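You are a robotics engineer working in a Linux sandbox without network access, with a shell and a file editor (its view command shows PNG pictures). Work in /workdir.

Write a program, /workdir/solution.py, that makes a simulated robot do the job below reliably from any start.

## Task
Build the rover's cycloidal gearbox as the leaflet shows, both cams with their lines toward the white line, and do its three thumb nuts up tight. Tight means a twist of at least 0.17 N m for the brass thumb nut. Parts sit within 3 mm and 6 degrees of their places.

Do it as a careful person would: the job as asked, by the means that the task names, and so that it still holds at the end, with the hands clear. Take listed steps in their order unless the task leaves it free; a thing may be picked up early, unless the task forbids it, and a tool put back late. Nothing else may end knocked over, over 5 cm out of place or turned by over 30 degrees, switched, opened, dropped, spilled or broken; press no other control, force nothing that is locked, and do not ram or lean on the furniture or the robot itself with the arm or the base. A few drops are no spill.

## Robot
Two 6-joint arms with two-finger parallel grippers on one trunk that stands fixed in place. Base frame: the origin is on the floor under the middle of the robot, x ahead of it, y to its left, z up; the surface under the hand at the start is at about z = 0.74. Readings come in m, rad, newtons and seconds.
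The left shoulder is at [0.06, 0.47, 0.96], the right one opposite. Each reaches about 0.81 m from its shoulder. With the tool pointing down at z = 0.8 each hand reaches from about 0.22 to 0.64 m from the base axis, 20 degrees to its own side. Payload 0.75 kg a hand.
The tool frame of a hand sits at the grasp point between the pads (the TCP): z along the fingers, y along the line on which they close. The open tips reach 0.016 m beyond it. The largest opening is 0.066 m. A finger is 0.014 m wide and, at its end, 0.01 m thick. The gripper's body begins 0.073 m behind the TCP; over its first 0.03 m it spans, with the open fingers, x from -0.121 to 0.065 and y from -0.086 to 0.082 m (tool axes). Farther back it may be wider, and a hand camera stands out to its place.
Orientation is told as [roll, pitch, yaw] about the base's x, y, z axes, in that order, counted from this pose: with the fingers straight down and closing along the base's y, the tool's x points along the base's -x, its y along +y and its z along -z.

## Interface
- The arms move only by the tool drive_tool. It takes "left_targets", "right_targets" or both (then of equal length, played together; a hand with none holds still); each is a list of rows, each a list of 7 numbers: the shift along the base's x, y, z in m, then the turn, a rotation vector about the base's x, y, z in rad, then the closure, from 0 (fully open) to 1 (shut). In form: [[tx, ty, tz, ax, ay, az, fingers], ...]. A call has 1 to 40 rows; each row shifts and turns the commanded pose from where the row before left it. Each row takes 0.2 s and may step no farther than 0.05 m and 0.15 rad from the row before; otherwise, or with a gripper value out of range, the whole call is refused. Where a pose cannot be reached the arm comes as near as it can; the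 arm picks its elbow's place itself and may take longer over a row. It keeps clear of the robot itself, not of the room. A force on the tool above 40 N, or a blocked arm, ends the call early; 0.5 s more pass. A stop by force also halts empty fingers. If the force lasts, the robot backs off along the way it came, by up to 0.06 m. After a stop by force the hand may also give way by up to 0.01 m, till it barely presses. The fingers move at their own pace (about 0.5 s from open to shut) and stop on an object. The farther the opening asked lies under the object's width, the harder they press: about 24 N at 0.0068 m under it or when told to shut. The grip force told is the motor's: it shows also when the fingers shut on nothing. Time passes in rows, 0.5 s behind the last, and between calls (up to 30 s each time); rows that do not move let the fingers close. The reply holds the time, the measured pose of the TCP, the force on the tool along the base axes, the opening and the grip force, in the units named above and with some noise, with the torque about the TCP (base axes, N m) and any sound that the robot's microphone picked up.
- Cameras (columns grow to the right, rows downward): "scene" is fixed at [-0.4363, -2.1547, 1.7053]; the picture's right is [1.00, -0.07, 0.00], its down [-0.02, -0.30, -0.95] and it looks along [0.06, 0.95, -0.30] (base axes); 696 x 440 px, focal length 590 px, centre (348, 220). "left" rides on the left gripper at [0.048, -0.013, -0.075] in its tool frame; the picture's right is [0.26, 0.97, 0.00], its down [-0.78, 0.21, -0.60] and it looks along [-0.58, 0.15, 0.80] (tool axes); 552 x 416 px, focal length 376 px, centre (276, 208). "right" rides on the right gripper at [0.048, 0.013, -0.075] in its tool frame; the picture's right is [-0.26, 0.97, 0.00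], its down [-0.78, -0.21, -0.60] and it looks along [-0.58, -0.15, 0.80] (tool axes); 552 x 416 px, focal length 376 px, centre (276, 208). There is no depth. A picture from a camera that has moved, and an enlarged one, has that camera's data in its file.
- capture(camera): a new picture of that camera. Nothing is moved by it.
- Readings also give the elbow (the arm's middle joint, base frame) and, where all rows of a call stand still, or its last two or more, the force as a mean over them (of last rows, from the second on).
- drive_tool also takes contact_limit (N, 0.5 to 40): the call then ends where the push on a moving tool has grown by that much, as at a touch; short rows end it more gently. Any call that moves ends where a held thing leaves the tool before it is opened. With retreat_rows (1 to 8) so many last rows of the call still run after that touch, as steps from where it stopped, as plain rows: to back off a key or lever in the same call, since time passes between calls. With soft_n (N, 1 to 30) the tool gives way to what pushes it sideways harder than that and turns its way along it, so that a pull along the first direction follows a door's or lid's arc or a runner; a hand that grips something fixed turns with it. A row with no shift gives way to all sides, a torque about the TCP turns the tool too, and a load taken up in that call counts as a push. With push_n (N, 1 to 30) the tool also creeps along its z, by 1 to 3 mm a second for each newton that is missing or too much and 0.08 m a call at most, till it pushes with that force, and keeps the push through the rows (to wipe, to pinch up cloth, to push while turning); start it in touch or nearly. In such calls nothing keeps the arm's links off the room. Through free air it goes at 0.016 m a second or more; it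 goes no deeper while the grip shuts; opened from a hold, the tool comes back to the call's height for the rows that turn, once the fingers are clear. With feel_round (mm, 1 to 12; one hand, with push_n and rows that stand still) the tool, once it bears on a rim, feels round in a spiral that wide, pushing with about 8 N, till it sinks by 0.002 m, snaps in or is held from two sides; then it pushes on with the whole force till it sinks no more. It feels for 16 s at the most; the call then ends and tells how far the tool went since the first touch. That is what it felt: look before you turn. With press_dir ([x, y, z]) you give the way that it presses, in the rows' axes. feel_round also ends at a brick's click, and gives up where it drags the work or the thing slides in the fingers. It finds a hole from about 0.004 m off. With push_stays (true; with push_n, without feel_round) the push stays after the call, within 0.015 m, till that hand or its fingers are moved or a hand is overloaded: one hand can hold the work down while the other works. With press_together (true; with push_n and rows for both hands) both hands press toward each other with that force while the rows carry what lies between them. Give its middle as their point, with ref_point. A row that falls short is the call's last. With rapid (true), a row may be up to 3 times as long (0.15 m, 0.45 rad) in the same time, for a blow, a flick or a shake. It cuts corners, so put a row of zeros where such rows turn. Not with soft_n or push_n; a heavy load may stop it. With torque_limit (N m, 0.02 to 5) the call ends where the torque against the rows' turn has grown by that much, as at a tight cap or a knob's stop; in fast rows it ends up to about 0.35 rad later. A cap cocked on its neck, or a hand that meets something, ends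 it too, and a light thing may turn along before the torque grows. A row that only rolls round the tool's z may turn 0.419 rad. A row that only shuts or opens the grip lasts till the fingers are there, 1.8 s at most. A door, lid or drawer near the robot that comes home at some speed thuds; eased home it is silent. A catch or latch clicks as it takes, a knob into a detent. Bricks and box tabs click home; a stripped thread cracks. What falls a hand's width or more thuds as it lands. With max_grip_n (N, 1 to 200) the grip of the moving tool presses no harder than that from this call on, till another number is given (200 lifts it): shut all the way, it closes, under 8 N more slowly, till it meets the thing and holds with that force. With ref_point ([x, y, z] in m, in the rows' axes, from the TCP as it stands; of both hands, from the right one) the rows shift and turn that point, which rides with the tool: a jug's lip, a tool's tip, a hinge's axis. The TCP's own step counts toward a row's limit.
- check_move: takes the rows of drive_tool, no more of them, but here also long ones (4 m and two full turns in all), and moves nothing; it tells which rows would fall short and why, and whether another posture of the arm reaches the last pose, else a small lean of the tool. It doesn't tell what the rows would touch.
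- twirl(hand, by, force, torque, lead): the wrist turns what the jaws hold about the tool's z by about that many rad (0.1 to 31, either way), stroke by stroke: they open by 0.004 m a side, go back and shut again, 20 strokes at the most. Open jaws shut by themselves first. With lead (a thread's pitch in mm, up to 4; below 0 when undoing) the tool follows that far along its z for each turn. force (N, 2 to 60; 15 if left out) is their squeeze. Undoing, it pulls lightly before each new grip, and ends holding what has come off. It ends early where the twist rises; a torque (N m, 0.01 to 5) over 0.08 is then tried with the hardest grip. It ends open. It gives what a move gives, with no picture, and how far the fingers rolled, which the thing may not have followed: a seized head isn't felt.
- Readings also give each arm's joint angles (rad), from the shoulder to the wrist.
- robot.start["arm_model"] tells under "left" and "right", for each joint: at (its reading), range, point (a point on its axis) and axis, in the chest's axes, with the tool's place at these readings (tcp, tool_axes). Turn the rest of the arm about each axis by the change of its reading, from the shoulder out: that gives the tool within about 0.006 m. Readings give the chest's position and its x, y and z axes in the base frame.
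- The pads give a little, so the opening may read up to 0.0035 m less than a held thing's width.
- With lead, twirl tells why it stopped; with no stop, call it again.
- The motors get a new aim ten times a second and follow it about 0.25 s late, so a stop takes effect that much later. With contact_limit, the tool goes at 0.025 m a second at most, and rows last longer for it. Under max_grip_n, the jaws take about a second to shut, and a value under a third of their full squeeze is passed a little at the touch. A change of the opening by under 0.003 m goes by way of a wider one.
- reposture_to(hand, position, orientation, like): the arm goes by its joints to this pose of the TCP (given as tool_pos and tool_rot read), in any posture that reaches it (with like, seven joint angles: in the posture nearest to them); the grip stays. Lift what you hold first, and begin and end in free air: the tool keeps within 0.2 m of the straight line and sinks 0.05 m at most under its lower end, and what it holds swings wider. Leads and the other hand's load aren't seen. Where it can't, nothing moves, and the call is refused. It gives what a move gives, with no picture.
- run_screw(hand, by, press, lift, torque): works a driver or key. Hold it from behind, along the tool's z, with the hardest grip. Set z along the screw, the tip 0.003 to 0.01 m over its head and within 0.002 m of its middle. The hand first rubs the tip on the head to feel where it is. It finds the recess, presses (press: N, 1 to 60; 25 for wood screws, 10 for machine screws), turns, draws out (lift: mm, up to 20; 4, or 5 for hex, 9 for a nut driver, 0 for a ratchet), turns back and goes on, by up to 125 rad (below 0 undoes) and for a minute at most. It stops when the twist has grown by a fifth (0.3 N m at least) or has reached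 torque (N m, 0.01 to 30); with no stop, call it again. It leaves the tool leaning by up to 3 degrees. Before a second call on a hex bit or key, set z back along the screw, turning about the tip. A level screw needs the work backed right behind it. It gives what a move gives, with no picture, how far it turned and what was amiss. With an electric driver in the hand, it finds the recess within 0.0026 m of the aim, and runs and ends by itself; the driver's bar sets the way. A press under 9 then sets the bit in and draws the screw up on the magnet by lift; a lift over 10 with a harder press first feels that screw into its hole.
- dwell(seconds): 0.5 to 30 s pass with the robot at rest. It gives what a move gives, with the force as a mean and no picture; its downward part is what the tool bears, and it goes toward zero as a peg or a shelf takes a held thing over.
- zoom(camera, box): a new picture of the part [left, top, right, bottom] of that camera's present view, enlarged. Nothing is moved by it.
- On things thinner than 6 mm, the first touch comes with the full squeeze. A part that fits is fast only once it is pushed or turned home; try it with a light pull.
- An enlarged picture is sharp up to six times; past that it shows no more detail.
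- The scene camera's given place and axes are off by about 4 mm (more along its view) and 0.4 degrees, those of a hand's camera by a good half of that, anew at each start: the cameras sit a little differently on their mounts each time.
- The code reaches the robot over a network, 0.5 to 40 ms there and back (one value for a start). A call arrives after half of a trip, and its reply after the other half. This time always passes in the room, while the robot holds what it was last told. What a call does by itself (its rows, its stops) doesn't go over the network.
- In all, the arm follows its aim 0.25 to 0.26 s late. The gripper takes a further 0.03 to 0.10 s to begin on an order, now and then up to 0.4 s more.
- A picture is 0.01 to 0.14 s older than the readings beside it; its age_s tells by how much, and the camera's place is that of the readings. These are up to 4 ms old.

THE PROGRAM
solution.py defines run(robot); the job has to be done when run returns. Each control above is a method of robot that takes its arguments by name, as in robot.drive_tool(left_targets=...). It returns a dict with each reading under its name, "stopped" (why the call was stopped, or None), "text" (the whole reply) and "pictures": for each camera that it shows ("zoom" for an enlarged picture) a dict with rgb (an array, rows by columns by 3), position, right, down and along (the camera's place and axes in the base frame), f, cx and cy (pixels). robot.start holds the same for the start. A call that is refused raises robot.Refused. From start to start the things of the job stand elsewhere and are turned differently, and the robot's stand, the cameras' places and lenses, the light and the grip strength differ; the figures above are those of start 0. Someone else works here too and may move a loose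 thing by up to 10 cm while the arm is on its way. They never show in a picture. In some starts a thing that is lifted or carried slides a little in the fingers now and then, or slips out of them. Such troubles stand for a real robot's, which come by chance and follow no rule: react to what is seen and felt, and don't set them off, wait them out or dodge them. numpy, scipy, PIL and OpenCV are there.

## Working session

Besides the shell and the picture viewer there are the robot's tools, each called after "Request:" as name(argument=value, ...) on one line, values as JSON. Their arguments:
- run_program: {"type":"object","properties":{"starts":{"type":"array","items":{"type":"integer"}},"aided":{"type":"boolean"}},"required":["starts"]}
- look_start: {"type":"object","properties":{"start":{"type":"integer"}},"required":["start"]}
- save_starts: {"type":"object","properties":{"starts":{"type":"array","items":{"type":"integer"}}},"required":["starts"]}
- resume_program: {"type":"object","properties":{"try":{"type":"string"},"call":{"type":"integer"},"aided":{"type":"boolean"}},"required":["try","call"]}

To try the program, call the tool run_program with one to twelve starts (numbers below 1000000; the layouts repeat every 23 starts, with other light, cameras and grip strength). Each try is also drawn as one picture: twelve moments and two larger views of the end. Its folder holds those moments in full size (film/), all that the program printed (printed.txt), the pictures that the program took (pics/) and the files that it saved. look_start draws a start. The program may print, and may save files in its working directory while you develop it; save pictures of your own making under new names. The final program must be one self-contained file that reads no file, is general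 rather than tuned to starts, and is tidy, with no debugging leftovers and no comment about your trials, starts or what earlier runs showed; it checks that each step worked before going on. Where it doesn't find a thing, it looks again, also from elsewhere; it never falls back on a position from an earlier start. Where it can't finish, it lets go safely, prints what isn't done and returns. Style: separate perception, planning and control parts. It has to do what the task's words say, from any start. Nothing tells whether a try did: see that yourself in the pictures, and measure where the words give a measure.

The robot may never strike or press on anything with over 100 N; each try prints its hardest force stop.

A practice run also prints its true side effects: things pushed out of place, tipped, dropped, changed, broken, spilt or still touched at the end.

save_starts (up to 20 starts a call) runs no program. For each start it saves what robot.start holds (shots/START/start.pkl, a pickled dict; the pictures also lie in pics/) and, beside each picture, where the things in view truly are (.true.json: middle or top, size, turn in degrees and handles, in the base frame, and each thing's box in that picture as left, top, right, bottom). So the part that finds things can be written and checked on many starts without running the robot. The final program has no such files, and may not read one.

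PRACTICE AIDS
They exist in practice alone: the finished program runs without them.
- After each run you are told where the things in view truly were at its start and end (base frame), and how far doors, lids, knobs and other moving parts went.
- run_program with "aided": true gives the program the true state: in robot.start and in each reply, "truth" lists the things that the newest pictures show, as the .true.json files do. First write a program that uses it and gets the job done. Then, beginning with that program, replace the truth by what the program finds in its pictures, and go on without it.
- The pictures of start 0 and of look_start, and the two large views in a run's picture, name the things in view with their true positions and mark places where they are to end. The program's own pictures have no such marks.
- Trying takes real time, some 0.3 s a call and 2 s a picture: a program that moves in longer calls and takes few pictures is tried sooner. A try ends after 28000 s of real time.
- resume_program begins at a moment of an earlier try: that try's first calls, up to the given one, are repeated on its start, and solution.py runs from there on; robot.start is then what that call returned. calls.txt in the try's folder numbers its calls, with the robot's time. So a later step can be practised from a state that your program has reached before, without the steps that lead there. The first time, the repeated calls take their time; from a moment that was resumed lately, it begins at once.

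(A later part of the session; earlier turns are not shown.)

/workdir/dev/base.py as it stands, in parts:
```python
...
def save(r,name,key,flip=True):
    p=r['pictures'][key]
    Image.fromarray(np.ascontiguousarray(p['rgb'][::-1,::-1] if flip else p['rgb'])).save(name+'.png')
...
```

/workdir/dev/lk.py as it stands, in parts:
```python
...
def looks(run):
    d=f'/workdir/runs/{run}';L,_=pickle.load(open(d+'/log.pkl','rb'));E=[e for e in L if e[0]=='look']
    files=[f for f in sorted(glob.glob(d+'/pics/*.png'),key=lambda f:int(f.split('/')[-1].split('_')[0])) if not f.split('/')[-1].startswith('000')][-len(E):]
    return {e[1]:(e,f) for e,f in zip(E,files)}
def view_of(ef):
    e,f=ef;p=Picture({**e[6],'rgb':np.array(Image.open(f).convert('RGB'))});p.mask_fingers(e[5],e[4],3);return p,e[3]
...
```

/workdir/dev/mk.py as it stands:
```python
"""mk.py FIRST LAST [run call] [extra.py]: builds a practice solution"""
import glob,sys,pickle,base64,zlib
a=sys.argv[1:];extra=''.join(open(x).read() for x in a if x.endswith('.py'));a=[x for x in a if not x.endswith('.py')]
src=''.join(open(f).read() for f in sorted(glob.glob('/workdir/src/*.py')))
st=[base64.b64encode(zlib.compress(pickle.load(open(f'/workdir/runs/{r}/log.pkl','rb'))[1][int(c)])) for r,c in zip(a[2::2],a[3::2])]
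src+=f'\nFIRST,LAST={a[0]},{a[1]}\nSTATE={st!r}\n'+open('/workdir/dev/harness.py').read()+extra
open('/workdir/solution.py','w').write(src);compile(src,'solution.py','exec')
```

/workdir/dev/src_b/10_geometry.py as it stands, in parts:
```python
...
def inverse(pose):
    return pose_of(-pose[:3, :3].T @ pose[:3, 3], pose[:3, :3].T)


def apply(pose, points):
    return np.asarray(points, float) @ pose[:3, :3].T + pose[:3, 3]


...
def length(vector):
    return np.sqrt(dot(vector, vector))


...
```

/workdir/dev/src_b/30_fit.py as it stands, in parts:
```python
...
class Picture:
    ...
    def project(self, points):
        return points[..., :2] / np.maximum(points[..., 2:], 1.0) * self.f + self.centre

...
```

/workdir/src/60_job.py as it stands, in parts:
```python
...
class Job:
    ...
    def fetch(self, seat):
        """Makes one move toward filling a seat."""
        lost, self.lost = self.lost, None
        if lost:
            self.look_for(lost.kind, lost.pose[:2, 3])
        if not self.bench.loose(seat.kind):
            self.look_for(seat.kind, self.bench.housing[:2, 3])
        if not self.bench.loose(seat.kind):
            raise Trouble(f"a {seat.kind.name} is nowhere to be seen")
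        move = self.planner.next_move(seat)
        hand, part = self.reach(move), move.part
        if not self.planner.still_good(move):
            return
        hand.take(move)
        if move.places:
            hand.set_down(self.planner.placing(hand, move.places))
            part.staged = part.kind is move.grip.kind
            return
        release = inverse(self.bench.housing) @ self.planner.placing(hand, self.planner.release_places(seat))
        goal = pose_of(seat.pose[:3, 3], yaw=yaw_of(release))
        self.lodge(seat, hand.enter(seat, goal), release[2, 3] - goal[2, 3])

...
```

```bash
cd /workdir; cat dev/lk.py dev/t22.py dev/lib.py; cat src/22_parts.py | sed -n 1,120p
```

```text
from lib import *
for _k in KINDS:
    for _r in _k.rests[1:]: _r.name='fallen%d_%s'%(round(_r.shape.lean/DEG),_k.name[-6:].strip())
KN={r.name:r for k in KINDS for r in k.rests}
def looks(run):
    d=f'/workdir/runs/{run}';L,_=pickle.load(open(d+'/log.pkl','rb'));E=[e for e in L if e[0]=='look']
    files=[f for f in sorted(glob.glob(d+'/pics/*.png'),key=lambda f:int(f.split('/')[-1].split('_')[0])) if not f.split('/')[-1].startswith('000')][-len(E):]
    return {e[1]:(e,f) for e,f in zip(E,files)}
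def view_of(ef):
    e,f=ef;p=Picture({**e[6],'rgb':np.array(Image.open(f).convert('RGB'))});p.mask_fingers(e[5],e[4],3);return p,e[3]
def draw(view,items,zoom=1):
    p,c=view;im=cv2.resize((255*(p.rgb/255)**0.65).astype(np.uint8),None,fx=zoom,fy=zoom,interpolation=cv2.INTER_CUBIC)
    for shape,pose in items:
        for u in Trace(shape,pose,p,c).at(pose)[0]: cv2.circle(im,tuple(int(round(x)) for x in (u+.5)*zoom-.5),0,(255,0,255),-1)
    return im
from lk import *
import sys
def job_at(run,call):
    L,st=pickle.load(open(f'/workdir/runs/{run}/log.pkl','rb'));S=pickle.loads(st[min(st)])
    class R: start=S['start']
    job=Job(R());e=[e for e in L if e[0]=='look' and e[1]<=call][-1]
    for h,d in zip(job.hands,S['hands']): vars(h).update(d)
    job.bench.housing=e[9];job.bench.parts=[Part(KN[n],p,seat=(min([s for s in SEATS if s.kind.name==n],key=lambda s:length(apply(e[9],s.pose[:3,3])-p[:3,3])) if sd else None)) for n,p,sd in e[10]]
    h=job.hands[e[2]=='right'];h.read([x for x in L if x[0]=='call' and x[1]<=call and 'time_s' in x[4]][-1][4]);job.hand=h
    if e[7]:
        h.held=e[8];T=(e[3]@inverse(e[4]))@e[8];h.part=min([p for p in job.bench.parts if p.kind.name==e[7]],key=lambda p:length(p.pose[:3,3]-T[:3,3]));h.grip=min(GRIPS[h.part.kind],key=lambda g:abs(g.width-h.opening-1)+g.cost*0.01)
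    return job,h
import glob,pickle,sys,os
from PIL import Image
sys.path.insert(0,'/workdir/dev')
from mont import mont
for _f in sorted(glob.glob('/workdir/src/*.py')): exec(compile(open(_f).read(),_f,'exec'))
np.set_printoptions(precision=2,suppress=True,linewidth=170)
PLATE_Z = TABLE_Z + 56.0
ECCENTRIC = 2.5
LAYER = 8.0
PINS = polar(38.0, np.arange(7) * TURN / 7)
STUDS = polar(60.0, 30 * DEG + np.arange(3) * TURN / 3)
DRIVE_HOLES = polar(20.0, np.arange(6) * TURN / 6)
SHOULDER_Z, STUD_TOP = 22.4, 43.9
TIP_X, TIP_Z = 3.6, 15.6


def d_outline(radius, flat, x=0.0):
    outline = ring(radius, step=0.5)
    return np.c_[np.minimum(outline[:, 0], flat) + x, outline[:, 1]]


def bar(x0, x1, half):
    return np.array([[x0, -half], [x1, -half], [x1, half], [x0, half]])


def housing_shape():
    """The plate with its shaft, pins and studs. The origin is the shaft's foot; x runs along the white line."""
    shape = Shape(70, 0.25)
    shape.solid(shape.r < 68.6, -7.4, 0)
    shape.circle(68.95, -0.6)
    shape.circle(68.95, -7.4, weight=0.6)
    shape.polygon(bar(5.9, 28.0, 1.05), 0.1, weight=2)
    for at in PINS:
        shape.solid(np.hypot(shape.x - at[0], shape.y - at[1]) < 2.8, 0, 20.6)
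        shape.barrel(3, 0, 19.8, at)
        shape.circle(3, 0, at, 0.7)
        shape.circle(3, 19.9, at)
    for at in STUDS:
        distance = np.hypot(shape.x - at[0], shape.y - at[1])
        shape.solid(distance < 5.8, 0, SHOULDER_Z - 0.4)
        shape.solid(distance < 2.75, 0, STUD_TOP - 0.4)
        shape.barrel(6, 0, SHOULDER_Z - 0.5, at)
        shape.circle(6, 0, at, 0.7)
        shape.circle(6, SHOULDER_Z - 0.5, at)
        shape.barrel(2.92, SHOULDER_Z, STUD_TOP - 1, at)
        shape.circle(2.05, STUD_TOP, at, 0.6)
    shaft = d_outline(4, 2.55)
    shape.solid(shape.within(shaft), 0, 15.2)
    shape.curve(shaft, 0, 0.7)
    shape.curve(shaft, 15.15)
    shape.barrel(4, 0, 15, weight=0.5)
    return shape


def stand_shape():
    """The foot and the motor under the housing's plate, in the housing's frame."""
    shape = Shape(130, 1.0)
    shape.solid((abs(shape.x) < 85.5) & (abs(shape.y) < 80.5), -56, -51)
    shape.solid(np.hypot(abs(shape.x) - 74, abs(shape.y) - 69) < 6, -56, -47)
    shape.solid((shape.x > 0) & (shape.x < 113.5) & (abs(shape.y - 30) < 19.5), -48, -10)
    shape.solid((shape.x > 0) & (shape.x < 119.5) & (abs(shape.y - 30) < 8), -37, -21)
    return shape


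def cam_shape(hole_x, line_from):
    shape, hole = Shape(8.7, 0.1), d_outline(4.3, 2.82, hole_x)
    shape.solid((shape.r < 8.5) & ~ndimage.binary_dilation(shape.within(hole), iterations=3), 0, LAYER)
    shape.circle(8.6, LAYER, step=0.5)
    shape.circle(8.6, 0, step=0.5)
    shape.barrel(8.6, 0, LAYER)
    shape.curve(hole, LAYER)
    shape.polygon(bar(line_from, 8.15, 0.8), LAYER + 0.1, step=0.5)
    return shape


def bearing_shape():
    shape = Shape(12.7, 0.1)
    shape.solid((shape.r < 12.45) & (shape.r > 9.0), 0.8, LAYER - 0.85)
    shape.solid((shape.r < 11.7) & (shape.r > 9.8), 0, LAYER)
    for radius, z, weight in ((12.55, 7.15, 0.6), (12.55, 0.7, 0.6), (10.0, 8, 1), (11.45, 8, 1), (8.87, 7.2, 0.6), (8.87, 0.8, 0.6)):
        shape.circle(radius, z, weight=weight, step=0.6)
    shape.barrel(12.55, 0.8, 7.2)
    return shape


def disc_shape(valley):
    """A six-lobed cycloid with a valley at this angle; the drive holes begin on x."""
    t = np.linspace(0, TURN, 264, endpoint=False)
    path, normal = 38 * np.exp(1j * t) - ECCENTRIC * np.exp(7j * t), 38 * np.exp(1j * t) - 7 * ECCENTRIC * np.exp(7j * t)
    rim = (path - 8.4 * normal / abs(normal)) * np.exp(1j * valley)
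    shape, outline = Shape(32.2, 0.15), np.c_[rim.real, rim.imag]
    body = shape.within(outline) & (shape.r > 13.0)
    for z in (0, LAYER):
        shape.curve(outline, z)
        shape.circle(12.85, z)
        for at in DRIVE_HOLES:
            shape.circle(5.4, z, at, 1 if z else 0.5)
            body &= np.hypot(shape.x - at[0], shape.y - at[1]) > 5.55
    shape.solid(body, 0, LAYER)
    return shape


def roller_shape():
    shape = Shape(8.1, 0.1)
    shape.solid((shape.r < 7.9) & (shape.r > 3.4), 1.4, 20.5)
    shape.solid((shape.r < 6.4) & (shape.r > 4.4), 0, 22)
    for radius, z, weight in ((8, 20.5, 1), (8, 1.4, 1), (6.5, 22, 0.6), (4.3, 22, 0.6), (3.3, 21, 1.3)):
        shape.circle(radius, z, weight=weight, step=0.5)
    shape.barrel(8, 1.5, 20.5)
    return shape


def hub_shape():
    shape, hexagon = Shape(25.7, 0.15), polar(10.9, np.arange(6) * TURN / 6)
    shape.solid(shape.r < 25.35, 14.9, 18.7)
    shape.solid(shape.r < 12.7, 14.9, 28.7)
    shape.solid(shape.within(hexagon), 14.9, 45.6)
    for radius, z, weight in ((25.5, 14.9, 1), (25.5, 18.75, 1), (24.85, 19.4, 0.5), (12.85, 19.4, 0.6), (12.85, 28.7, 0.7)):
        shape.circle(radius, z, weight=weight)
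    shape.barrel(12.85, 19.4, 28.7)
    shape.polygon(hexagon * 0.955, 46, 2)
    for corner in hexagon:
        shape.line((*corner, 31), (*corner, 45))
    for at in DRIVE_HOLES:
        shape.solid(np.hypot(shape.x - at[0], shape.y - at[1]) < 2.35, 0.3, 15)
        shape.barrel(2.5, 1.5, 15, at, 1.5)
```

```bash
cd /workdir; cat src/30_fit.py; sed -n 1,229p src/34_parts_find.py
```

```text
# ======================================================================================
# Perception: fitting a shape's edges to pictures
# ======================================================================================

class Picture:
    """A picture with its lens data; free marks the pixels that no finger covers."""

    def __init__(self, data):
        self.rgb = np.ascontiguousarray(data["rgb"])
        self.f = float(data["f"])
        self.centre = np.array([data["cx"], data["cy"]], float) - 0.5
        self.smooth = cv2.GaussianBlur(self.rgb.astype(np.float32), (0, 0), 0.8)
        self.size = np.array(self.rgb.shape[1::-1])
        self.free = np.ones(self.rgb.shape[:2], bool)
        dx, dy = (cv2.Sobel(self.smooth, cv2.CV_32F, *order, scale=1 / 8) for order in ((1, 0), (0, 1)))
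        self.slopes = np.array([dot(dx, dx), dot(dx, dy), dot(dy, dy)])
        self.grain = 0.6 + 2.0 * float(np.percentile(length(dx[::3, ::3]), 35))
        self.maps = {}

    def mask_fingers(self, opening, mount, margin):
        covered = np.zeros(self.free.shape, np.uint8)
        for side in (-1, 1):
            corners = self.project(apply(inverse(mount), finger_corners(opening, side, 76)))
            cv2.fillConvexPoly(covered, cv2.convexHull(np.round(corners).astype(np.int32)), 1)
        self.free = cv2.distanceTransform(1 - covered, cv2.DIST_L2, 3) > margin

    def project(self, points):
        return points[..., :2] / np.maximum(points[..., 2:], 1.0) * self.f + self.centre

    def rays(self, pixels):
        flat = (np.asarray(pixels, float) - self.centre) / self.f
        return np.concatenate([flat, np.ones_like(flat[..., :1])], -1)

    def shows(self, pixels, margin=3):
        inside = ((pixels > margin) & (pixels < self.size - 1 - margin)).all(-1)
        whole = np.clip(np.round(pixels), 0, self.size - 1).astype(int)
        return inside & self.free[whole[..., 1], whole[..., 0]]

    def colours(self, pixels):
        grid = np.asarray(pixels, np.float32)
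        flat = cv2.remap(self.smooth, grid.reshape(-1, grid.shape[-2], 2), None, cv2.INTER_LINEAR, borderMode=cv2.BORDER_REPLICATE)
        return flat.reshape(grid.shape[:-1] + (3,))

    def edge_maps(self, blur):
        """For eight directions of an edge's normal, how clearly such an edge shows at each pixel."""
        if blur not in self.maps:
            cos, sin = polar(1, np.arange(8) * np.pi / 8).T.astype(np.float32)
            across = np.sqrt(abs(np.tensordot(np.c_[cos * cos, 2 * cos * sin, sin * sin], self.slopes, 1)))
            clear = np.maximum(across - np.roll(across, 4, 0), 0)
            self.maps = {blur: np.array([cv2.GaussianBlur(each / (each + 2 * self.grain), (0, 0), blur) * self.free for each in clear])}
        return self.maps[blur]


@dataclass
class Fit:
    pose: np.ndarray
    information: np.ndarray     # what the pictures alone tell, as an inverse covariance of a nudge
    score: float                # the share of the edges in view that were found
    count: int                  # how many edge points were in view


class Trace:
    """The edge points of a shape that one picture can show."""

    def __init__(self, shape, pose, picture, camera, others=(), most=4000):
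        self.picture, self.to_camera = picture, inverse(camera)
        eye = apply(inverse(pose), camera[:3, 3])
        self.points, self.tangents, self.weights = shape.edges_from(eye)
        self.index = np.arange(len(self.points))
        pixels, _, depth = self.at(pose)
        stride = np.maximum(1, np.round(2.5 * depth / (0.8 * picture.f)))
        self.keep(picture.shows(pixels) & (depth > 20) & (self.index % stride == 0))
        self.keep(slice(None, None, 1 + len(self.points) // most))
        self.keep(~shape.hides(self.points, eye))
        for other, place in others:
            points, viewer = apply(inverse(place) @ pose, self.points), apply(inverse(place), camera[:3, 3])
            hidden = other.hides(points, viewer)
            for side in (inverse(place) @ camera)[:3, :2].T:
                hidden |= other.hides(points + 0.5 * side, viewer) | other.hides(points - 0.5 * side, viewer)
            self.keep(~hidden)

    def keep(self, which):
        self.points, self.tangents, self.weights, self.index = (
            a[which] for a in (self.points, self.tangents, self.weights, self.index))

    def at(self, pose):
        """Pixels, unit normals and depths of the points."""
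        seen = self.to_camera @ pose
        points = apply(seen, self.points)
        pixels = self.picture.project(points)
        way = self.picture.project(points + 0.05 * self.tangents @ seen[:3, :3].T) - pixels
        return pixels, way[:, ::-1] * [1, -1] / np.maximum(length(way), 1e-9)[:, None], points[:, 2]

    def match(self, pose, width):
        """Finds for each point the likeliest edge along its normal, some width pixels from it at most."""
        pixels, self.normals, _ = self.at(pose)
        offsets = np.arange(-np.ceil(2 * width) - 1.5, np.ceil(2 * width) + 2, 0.5)
        profile = self.picture.colours(pixels[:, None] + offsets[:, None] * self.normals[:, None])
        slope, offsets = length(profile[:, 2:] - profile[:, :-2]), offsets[1:-1]
        middle = slope[:, 1:-1]
        clear = middle / (middle + 2 * self.picture.grain)
        merit = ((middle >= slope[:, :-2]) & (middle > slope[:, 2:])) * clear * np.exp(-0.5 * (offsets[1:-1] / width) ** 2)
        rows, best = np.arange(len(pixels)), merit.argmax(1)
        before, peak, after = (slope[rows, best + k] for k in range(3))
        fine = np.clip(0.5 * (before - after) / np.minimum(before - 2 * peak + after, -1e-6), -0.5, 0.5)
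        self.found = pixels + (offsets[best + 1] + 0.5 * fine)[:, None] * self.normals
        self.clear = np.clip((peak / self.picture.grain - 0.8) / 1.5, 0, 1) * (merit[rows, best] > 0)

    def linearise(self, pose):
        """Each point's distance in pixels to its edge, and how a nudge of the pose moves the point."""
        arms = self.points @ pose[:3, :3].T
        points = apply(self.to_camera, arms + pose[:3, 3])
        gaps = ((self.found - self.picture.project(points)) * self.normals).sum(1)
        pull = np.c_[self.normals, -(self.normals * points[:, :2]).sum(1) / points[:, 2]] * self.picture.f / points[:, 2:]
        pull = pull @ self.to_camera[:3, :3]
        return gaps, np.c_[pull, np.cross(arms, pull)]


def spread(shift, height=None, lean=DEG, yaw=DEG):
    """The inverse covariance of a nudge, from standard deviations."""
    return np.diag(1 / np.array([shift, shift, shift if height is None else height, lean, lean, yaw], float) ** 2)


def fit_shape(shape, pose, views, prior, others=(), widths=(3, 2, 1.3, 1), expected=None):
    """Refines a pose on (picture, camera pose) views. The prior holds it to the expected pose."""
    expected = pose if expected is None else expected
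    information, found, total, count = np.zeros((6, 6)), 0.0, 0.0, 0
    for number, width in enumerate(widths):
        if number in (0, len(widths) - 2):
            traces = [Trace(shape, pose, picture, camera, others) for picture, camera in views]
            traces = [trace for trace in traces if len(trace.points) > 5]
        if not traces:
            return Fit(pose, np.zeros((6, 6)), 0.0, 0)
        for trace in traces:
            trace.match(pose, width)
        for _ in range(3):
            information, pull, found, total, count = np.zeros((6, 6)), np.zeros(6), 0.0, 0.0, 0
            for trace in traces:
                gaps, rates = trace.linearise(pose)
                weights = trace.weights * trace.clear / (1 + (gaps / (0.6 * width)) ** 2) ** 2
                weights *= 4 / (1 + weights.sum() / 100)
                information += rates.T @ (rates * weights[:, None])
                pull += rates.T @ (gaps * weights)
                found += (trace.weights * trace.clear * (abs(gaps) < 1.1)).sum()
                total, count = total + trace.weights.sum(), count + len(gaps)
            pose = nudged(pose, np.linalg.solve(information + prior, pull - prior @ difference(pose, expected)))
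    return Fit(pose, information, found / total, count)


def about_z(angles):
    return np.outer(angles, UP)


def leans(step, count):
    ticks = np.arange(-count, count + 1)
    return np.array([(x * step, y * step, 0) for x in ticks for y in ticks if np.hypot(x, y) < count + 0.5])


def search_shape(shape, pose, view, reach, turns=((0.0, 0.0, 0.0),), others=(), level=True):
    """The pose, shifted by up to reach and turned by one of the rotation vectors, whose edges show best.

    It shifts level with the table, or else across the line of sight."""
    picture, camera = view
    scale = picture.f / length(pose[:3, 3] - camera[:3, 3])
    step = max(1, int(reach * scale / 24))
    maps = picture.edge_maps(0.6 + 0.6 * step)
    ticks = np.arange(-int(reach * scale / step), int(reach * scale / step) + 1) * step
    shifts = np.array([s for s in itertools.product(ticks, ticks) if np.hypot(*s) <= ticks[-1] + 0.5])
    best = (-1.0, pose, np.zeros(2))
    for turn in np.asarray(turns, float):
        turned = pose @ pose_of(matrix=rot(turn))
        trace = Trace(shape, turned, picture, camera, others, most=600)
        if len(trace.points) > 5:
            pixels, normals, _ = trace.at(turned)
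            bins = np.round(np.arctan2(normals[:, 1], normals[:, 0]) / np.pi * 8).astype(int) % 8
            where = np.clip(np.round(pixels).astype(int)[None] + shifts[:, None], 0, picture.size - 1)
            scores = maps[bins, where[..., 1], where[..., 0]] @ trace.weights / (trace.weights.sum() + 5)
            scores *= 1 - 0.15 * (length(shifts) / max(ticks[-1], 1)) ** 2
            if scores.max() > best[0]:
                best = (scores.max(), turned, shifts[scores.argmax()])
    score, pose, shift = best
    anchor = apply(pose, UP * max(shape.top, 0) * 0.7)
    local = apply(inverse(camera), anchor)
    ray = camera[:3, :3] @ picture.rays(picture.project(local) + shift)
    depth = (anchor[2] - camera[2, 3]) / ray[2] if level else local[2]
    return shifted(pose, camera[:3, 3] + ray * depth - anchor), score


ON_TABLE = spread(10, 0.7, 0.3 * DEG, 20 * DEG)
NEAR_TABLE = spread(10, 0.12, 0.3 * DEG, 20 * DEG)
LEANING = spread(10, 3, 6 * DEG, 20 * DEG)
PERCHED = spread(5, 0.4, DEG, 10 * DEG)


def standing(pose):
    return pose_of((*pose[:2, 3], TABLE_Z), yaw=yaw_of(pose))


def is_perched(pose):
    """Whether a loose part lies on the gearbox rather than on the table."""
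    return pose[2, 3] > TABLE_Z + 35


def come_to_rest(kind, pose):
    """The kind and the pose that a part is left with when it is let go on the table at this pose."""
    own = pose @ kind.frame
    if kind.period == TURN / 2 and own[2, 2] < 0:
        own = pose @ pose_of(yaw=kind.period) @ kind.frame
    rest = min(kind.rests, key=lambda rest: abs(lean_of(rest.frame) - lean_of(own)))
    if rest is kind:
        return kind, standing(pose)
    return rest, standing(pose_of(apply(own, UP * kind.upright.shape.top / 2), yaw=np.arctan2(own[1, 2], own[0, 2])))


def tints(kind, pose, view):
    """The tint at each point of the part's face that the view shows, measured against the table round it."""
    around = ring(125 if is_perched(pose) else kind.shape.radius + 9, step=3)
    face, shown = colours_on(view, pose, kind.face_points)
    table, table_shown = colours_on(view, standing(pose), np.c_[around, np.zeros(len(around))])
    if shown.sum() < 20 or table_shown.sum() < 5:
        return np.full((1, 3), np.nan)
    red, green, blue = np.log((face[shown] + 12) / (np.median(table[table_shown], 0) + 12)).T
    return np.c_[red - green, blue - green, green]


def has_tint(kind, pose, view):
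    return (abs(np.median(tints(kind, pose, view), 0) - kind.tint) < kind.tint_spread).all()


def tinted_share(kind, pose, view):
    """The share of the part's face whose colour lies toward its kind's rather than the table's."""
    way = np.array(kind.tint) / np.array(kind.tint_spread) ** 2
    return np.mean(tints(kind, pose, view) @ way > 0.3 * way @ kind.tint)


def merit(fit):
    return fit.score * fit.count / (fit.count + 15)


def all_yaws(kind):
    count = int(kind.period * kind.shape.radius / (2.5 if kind.period < TURN else 1.2))
    return about_z(np.linspace(0, kind.period, max(count, 1), endpoint=False))


def fit_on_table(kind, pose, view, others, reach, any_yaw=True, prior=ON_TABLE):
    """The fit of a part that stands on the table within reach of a pose."""
    turns = all_yaws(kind) if any_yaw else about_z([0.0])
    if kind is kind.upright:
        start = search_shape(kind.shape, pose, view, reach, turns, others)[0]
    else:
        starts = [search_shape(kind.shape, pose, view, reach, some, others) for some in np.array_split(turns[::2], 1 + len(turns) // 6)]
        start = max(starts, key=lambda each: each[1] * tinted_share(kind, each[0], view) ** 2)[0]
    return fit_shape(kind.shape, start, [view], prior, others, widths=(2, 1.5, 1.2, 1))


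def turned_about(pose, point, turn):
    return pose_of(point, rot(turn)) @ shifted(pose, -point)


def yaw_trials(kind):
    """Small turns about a part's axis that are worth a separate try."""
    return np.array([0, -1, 1, -2, 2]) * {0: 0, TURN: 6 * DEG}.get(kind.period, 2.5 * DEG) if kind.period else [0.0]


def propped(kind, pose, angles):
    """The pose leaning every way by each of these angles, with the part's rim down where it was."""
    tilts = [np.r_[polar(angle * DEG, way), 0] for angle in angles for way in np.arange(6) * TURN / 6]
    return [nudged(pose, np.r_[UP * 0.8 * kind.shape.radius * np.sin(length(tilt)), tilt]) for tilt in tilts]


def fit_near_table(kind, pose, view, others, reach):
    """The fit of a part on the table from close by. It may lean on something, and beyond a reach of some mm be turned any way."""
    first = fit_on_table(kind, standing(pose), view, others, reach, reach > 5, NEAR_TABLE)
    starts = [first.pose @ pose_of(yaw=yaw) for yaw in yaw_trials(kind)] if first.score < 0.9 else []
    best = max([first] + [fit_shape(kind.shape, start, [view], NEAR_TABLE, others) for start in starts], key=merit)
    if best.score < 0.75 and best.count > 150:
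        starts = [search_shape(kind.shape, start, view, 6, others=others) for start in [pose, *propped(kind, best.pose, (7, 15))]]
        starts = [start for start, _ in sorted(starts, key=lambda each: -each[1])[:4]]
        leaning = max((fit_shape(kind.shape, start, [view], LEANING, others, (4, 3, 2, 1.3, 1)) for start in starts), key=merit)
        best = leaning if leaning.score > 0.7 and merit(leaning) > merit(best) + 0.15 else best
    return best


def fit_any_rest(kind, pose, view, others, reach):
    """The way of resting that suits a part's looks best, and its fit. The one that the part was known in is favoured."""
    if is_perched(pose):
        return kind, fit_shape(kind.shape, search_shape(kind.shape, pose, view, min(reach, 5), others=others)[0], [view], PERCHED, others)
    fits = {kind: fit_near_table(kind, pose, view, others, reach)}
    for rest in sorted(kind.rests, key=lambda rest: rest.period):
        if rest is not kind and reach > 5 and fits[kind].count > 100 and max(map(merit, fits.values())) < (0.74 if rest.period else 0.86):
            fits[rest] = fit_shape(rest.shape, fit_on_table(rest, standing(pose), view, others, reach).pose, [view], NEAR_TABLE, others)
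    best = max(fits, key=lambda rest: merit(fits[rest]) + 0.08 * (rest is kind))
    return best, fits[best]


def in_sight(kind, pose, view, others):
    return len(Trace(kind.shape, pose, *view, others).points) > 60


def fit_held(kind, held, view):
    """The fit of a part in the fingers, where it may have slid. The camera's pose and the result are in the tool frame."""
    kept = fit_shape(kind.shape, held, [view], spread(0.3, 0.3, 0.5 * DEG, 0.5 * DEG))
    if kept.score > 0.92:
        return kept
    best = fit_slid(kind, held, view, [held])
    if best.score < 0.65:
        starts = [shifted(held, (x, 0, z)) for x in (-8, 0, 8) for z in (-5, 0, 6) if x or z]
        best = max(best, fit_slid(kind, held, view, starts), key=merit)
    return best if merit(best) > merit(kept) + 0.04 else kept


def fit_slid(kind, held, view, starts):
    """The best fit of a held part that has swung about the pads or turned about its axis from one of some poses."""
    pads, lever = UP * 10, np.eye(6)
    lever[:3, 3:] = np.cross(np.eye(3), pads - held[:3, 3]).T
    loose = lever.T @ np.diag(np.array([2, 0.4, 1.2, 0.7 * DEG, 2.5 * DEG, 3 * DEG]) ** -2.0) @ lever
    trials = [turned_about(start, pads, [0, pitch * DEG, 0]) for start in starts for pitch in (0, -4, 4, -9, 9, -15, 15, -22, 22, -30, 30)]
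    trials += [start @ pose_of(yaw=yaw) for start in starts for yaw in yaw_trials(kind)[1:]]
    found = sorted([(*search_shape(kind.shape, trial, view, 5, level=False), trial) for trial in trials], key=lambda each: -each[1])
    fits = [fit_shape(kind.shape, pose, [view], loose, expected=trial) for pose, _, trial in found[:3 + len(starts)]]
    fits += [fit_shape(kind.shape, start, [view], loose, widths=(7, 5, 3, 2, 1.3, 1)) for start in starts]
    return max(fits, key=lambda fit: merit(fit) - 0.3 * length(difference(fit.pose, held)[3:]))


def fit_at_seat(kind, seat, views, others):
    """The fit of a part that is centred on its seat, but may stand too high, lean or be turned."""
    def best_of(starts):
        prior = spread(0.4, 1.5, 2 * DEG, 10 * DEG)
        return max((fit_shape(kind.shape, start, views, prior, others, (4, 3, 2, 1.3, 1)) for start in starts), key=merit)

    heights = [height for height in (0, 2.5, 5, 8, 12, 16, 21) if height < 2.7 * kind.shape.top]
    best = best_of([shifted(seat, UP * height) for height in heights] + [seat @ pose_of(yaw=yaw) for yaw in yaw_trials(kind)[1:]])
    if best.score < 0.65:
        leaning = best_of([shifted(start, UP * more) for start in propped(kind, seat, (4, 9)) for more in (0, 5)])
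        best = leaning if merit(leaning) > merit(best) + 0.08 else best
    return best


def spot_parts(view, kinds, housing):
    """The parts of these kinds that one view seems to show on the table."""
    tops, found = {face: TopView(view, TABLE_Z + face, 1.0, 480) for face in {kind.face for kind in kinds}}, []
    for kind in kinds:
        for _, xy in tops[kind.face].rings(kind.rings, 0.12, 10):
            pose = pose_of((*xy, TABLE_Z))
            if in_work_area(pose, housing) and not hidden_by_housing(pose, view, housing) and has_tint(kind, pose, view):
                fit = fit_on_table(kind, pose, view, (), 3)
                if fit.score > 0.45 and has_tint(kind, fit.pose, view):
                    found.append(Part(kind, fit.pose, fit.score))
    return found


def spot_fallen(view, kind, housing):
    """The parts of a kind that one view seems to show on the table, however they have come to rest."""
    found, size = [], kind.shape.radius
    if len(kind.rests) == 1:
        return found
    for _, xy in TopView(view, TABLE_Z + 0.7 * size, 1.0, 480).rings(np.linspace(0.7, 1.2, 4) * size, 0.06, 25):
        pose = pose_of((*xy, TABLE_Z))
        if in_work_area(pose, housing) and not hidden_by_housing(pose, view, housing) and has_tint(kind.rests[-1], pose, view):
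            fit, rest = max(((fit_on_table(rest, pose, view, (), 9), rest) for rest in kind.rests), key=lambda each: merit(each[0]))
            if has_tint(rest, fit.pose, view):
                found.append(Part(rest, fit.pose, fit.score))
    return found


def fit_perched(kind, pose, views, others):
    """The fit of a part that lies near a pose on the gearbox, turned and leaning any way."""
    for turns in (all_yaws(kind), leans(10 * DEG, 3), about_z(yaw_trials(kind))):
        pose = search_shape(kind.shape, pose, views[0], 5, turns, level=False)[0]
    return fit_shape(kind.shape, pose, views, LEANING, others, (6, 4, 3, 2, 1.3, 1))


def spot_perched(views, kind, bodies):
    """The loose part of a kind that two views show lying on the gearbox, or None."""
    starts, parts, size = [], [], kind.shape.radius
    for view, height in itertools.product(views, range(0, 41, 8)):
        for rests, face, radii in ((kind.rests[:1], kind.face, kind.rings), (kind.rests[1:], 0.7 * size, np.linspace(0.7, 1.2, 4) * size)):
            for score, xy in TopView(view, PLATE_Z + height + face, 1.0, 350).rings(radii, 0.03, 25) if rests else []:
                pose = pose_of((*xy, PLATE_Z + height))
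                if length(xy - bodies[0][1][:2, 3]) < 85 and all(has_tint(rests[-1], pose, each) for each in views):
                    starts.append((score, rests, pose, view))
    for _, rests, pose, view in sorted(starts, key=lambda start: -start[0])[:16]:
        for rest in rests:
            fit = fit_perched(rest, pose, sorted(views, key=lambda each: each is not view), bodies)
            if not any(shape is kind.shape and length(place[:2, 3] - fit.pose[:2, 3]) < 4 for shape, place in bodies):
                parts.append(Part(rest, fit.pose, merit(fit) * has_tint(rest, fit.pose, view)))
    return max((part for part in parts if part.score > 0.55), key=lambda part: part.score, default=None)


def in_work_area(pose, housing):
    x, y = pose[:2, 3] - housing[:2, 3]
    return -215 < x < 300 and abs(y) < 595 and STAND.room(apply(inverse(housing), pose[:3, 3])) > 0.5


def hidden_by_housing(pose, view, housing):
    shares = np.linspace(0, 1, 60)[:, None]
    sight = apply(inverse(housing), pose[:3, 3] + UP * 8 + shares * (view[1][:3, 3] - pose[:3, 3]))
    return ((length(sight[:, :2]) < 68) & (sight[:, 2] < 0)).any()


def merge_sightings(sightings, known):
    """The parts that sightings from several views agree on best, as far as the known parts leave room for them."""
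    groups = []
    for part in sorted(sightings, key=lambda part: -part.score):
        group = next((g for g in groups if g[0].kind is part.kind and length(g[0].pose[:2, 3] - part.pose[:2, 3]) < 12), None)
        groups.append([part]) if group is None else group.append(part)
    parts = list(known)
    for group in sorted(groups, key=lambda g: -g[0].score - 0.3 * sum(max(part.score - 0.62, 0) for part in g[1:4])):
        best = group[0]
        wanted = sum(part.kind.upright is best.kind.upright for part in parts) < best.kind.count
        overlaps = any(length(part.pose[:2, 3] - best.pose[:2, 3]) < part.kind.shape.radius * 0.7 + best.kind.shape.radius * 0.7 + 8 for part in parts)
        if wanted and not overlaps and best.score > 0.6:
            best.pose[:2, 3] = np.median([part.pose[:2, 3] for part in group[:4]], 0)
            parts.append(Part(best.kind, standing(best.pose), best.score))
    return parts
```

```bash
cd /workdir/dev; cat > t40.py <<'EOF'
from t22 import *
run=sys.argv[1];calls=[int(c) for c in sys.argv[2:]];Lk=looks(run);ims=[]
for c in calls:
    v=view_of(Lk[c]);e=Lk[c][0];p,cam=v
    u=p.project(apply(inverse(cam),apply(e[9],(0,0,16))))
    x,y=np.round(u).astype(int);s=int(13*p.f/length(cam[:3,3]-apply(e[9],(0,0,16))))+3
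    im=np.pad(p.rgb,((99,99),(99,99),(0,0)))[y+99-s:y+99+s,x+99-s:x+99+s]
    ims.append(cv2.resize((255*(im/255)**0.7).astype(np.uint8),(360,360),interpolation=cv2.INTER_CUBIC))
while len(ims)%4: ims.append(ims[0]*0)
Image.fromarray(np.vstack([np.hstack(ims[i:i+4]) for i in range(0,len(ims),4)])).save('../pics/a.png')
EOF
python t40.py 043_start34 276 279 283 287 292 298 315
```

```text
(no output)
```

View /workdir/pics/a.png

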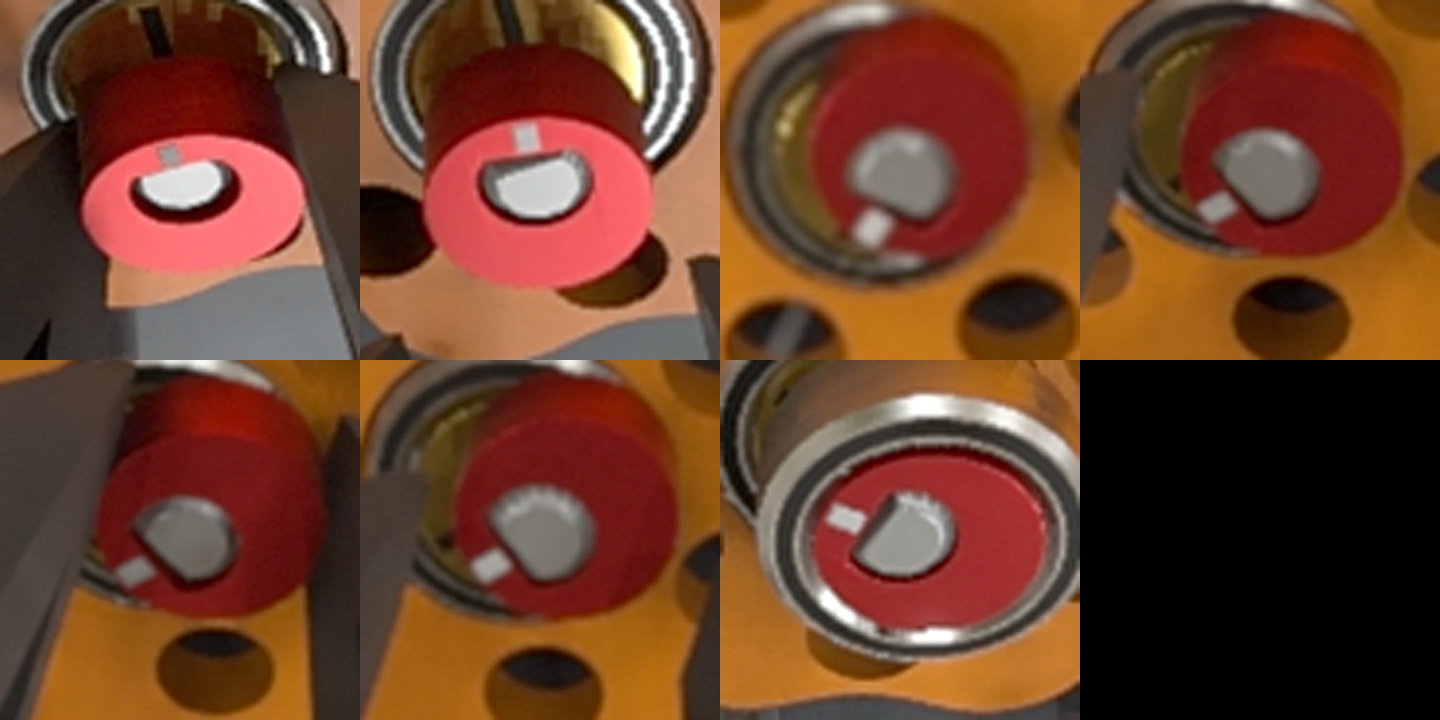

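```bash
cd /workdir; sed -i 's/a {seat.kind.name} is nowhere to be seen/no {seat.kind.name} is to be seen/' src/60_job.py; python dev/mk.py 0 15
```

```text
(no output)
```

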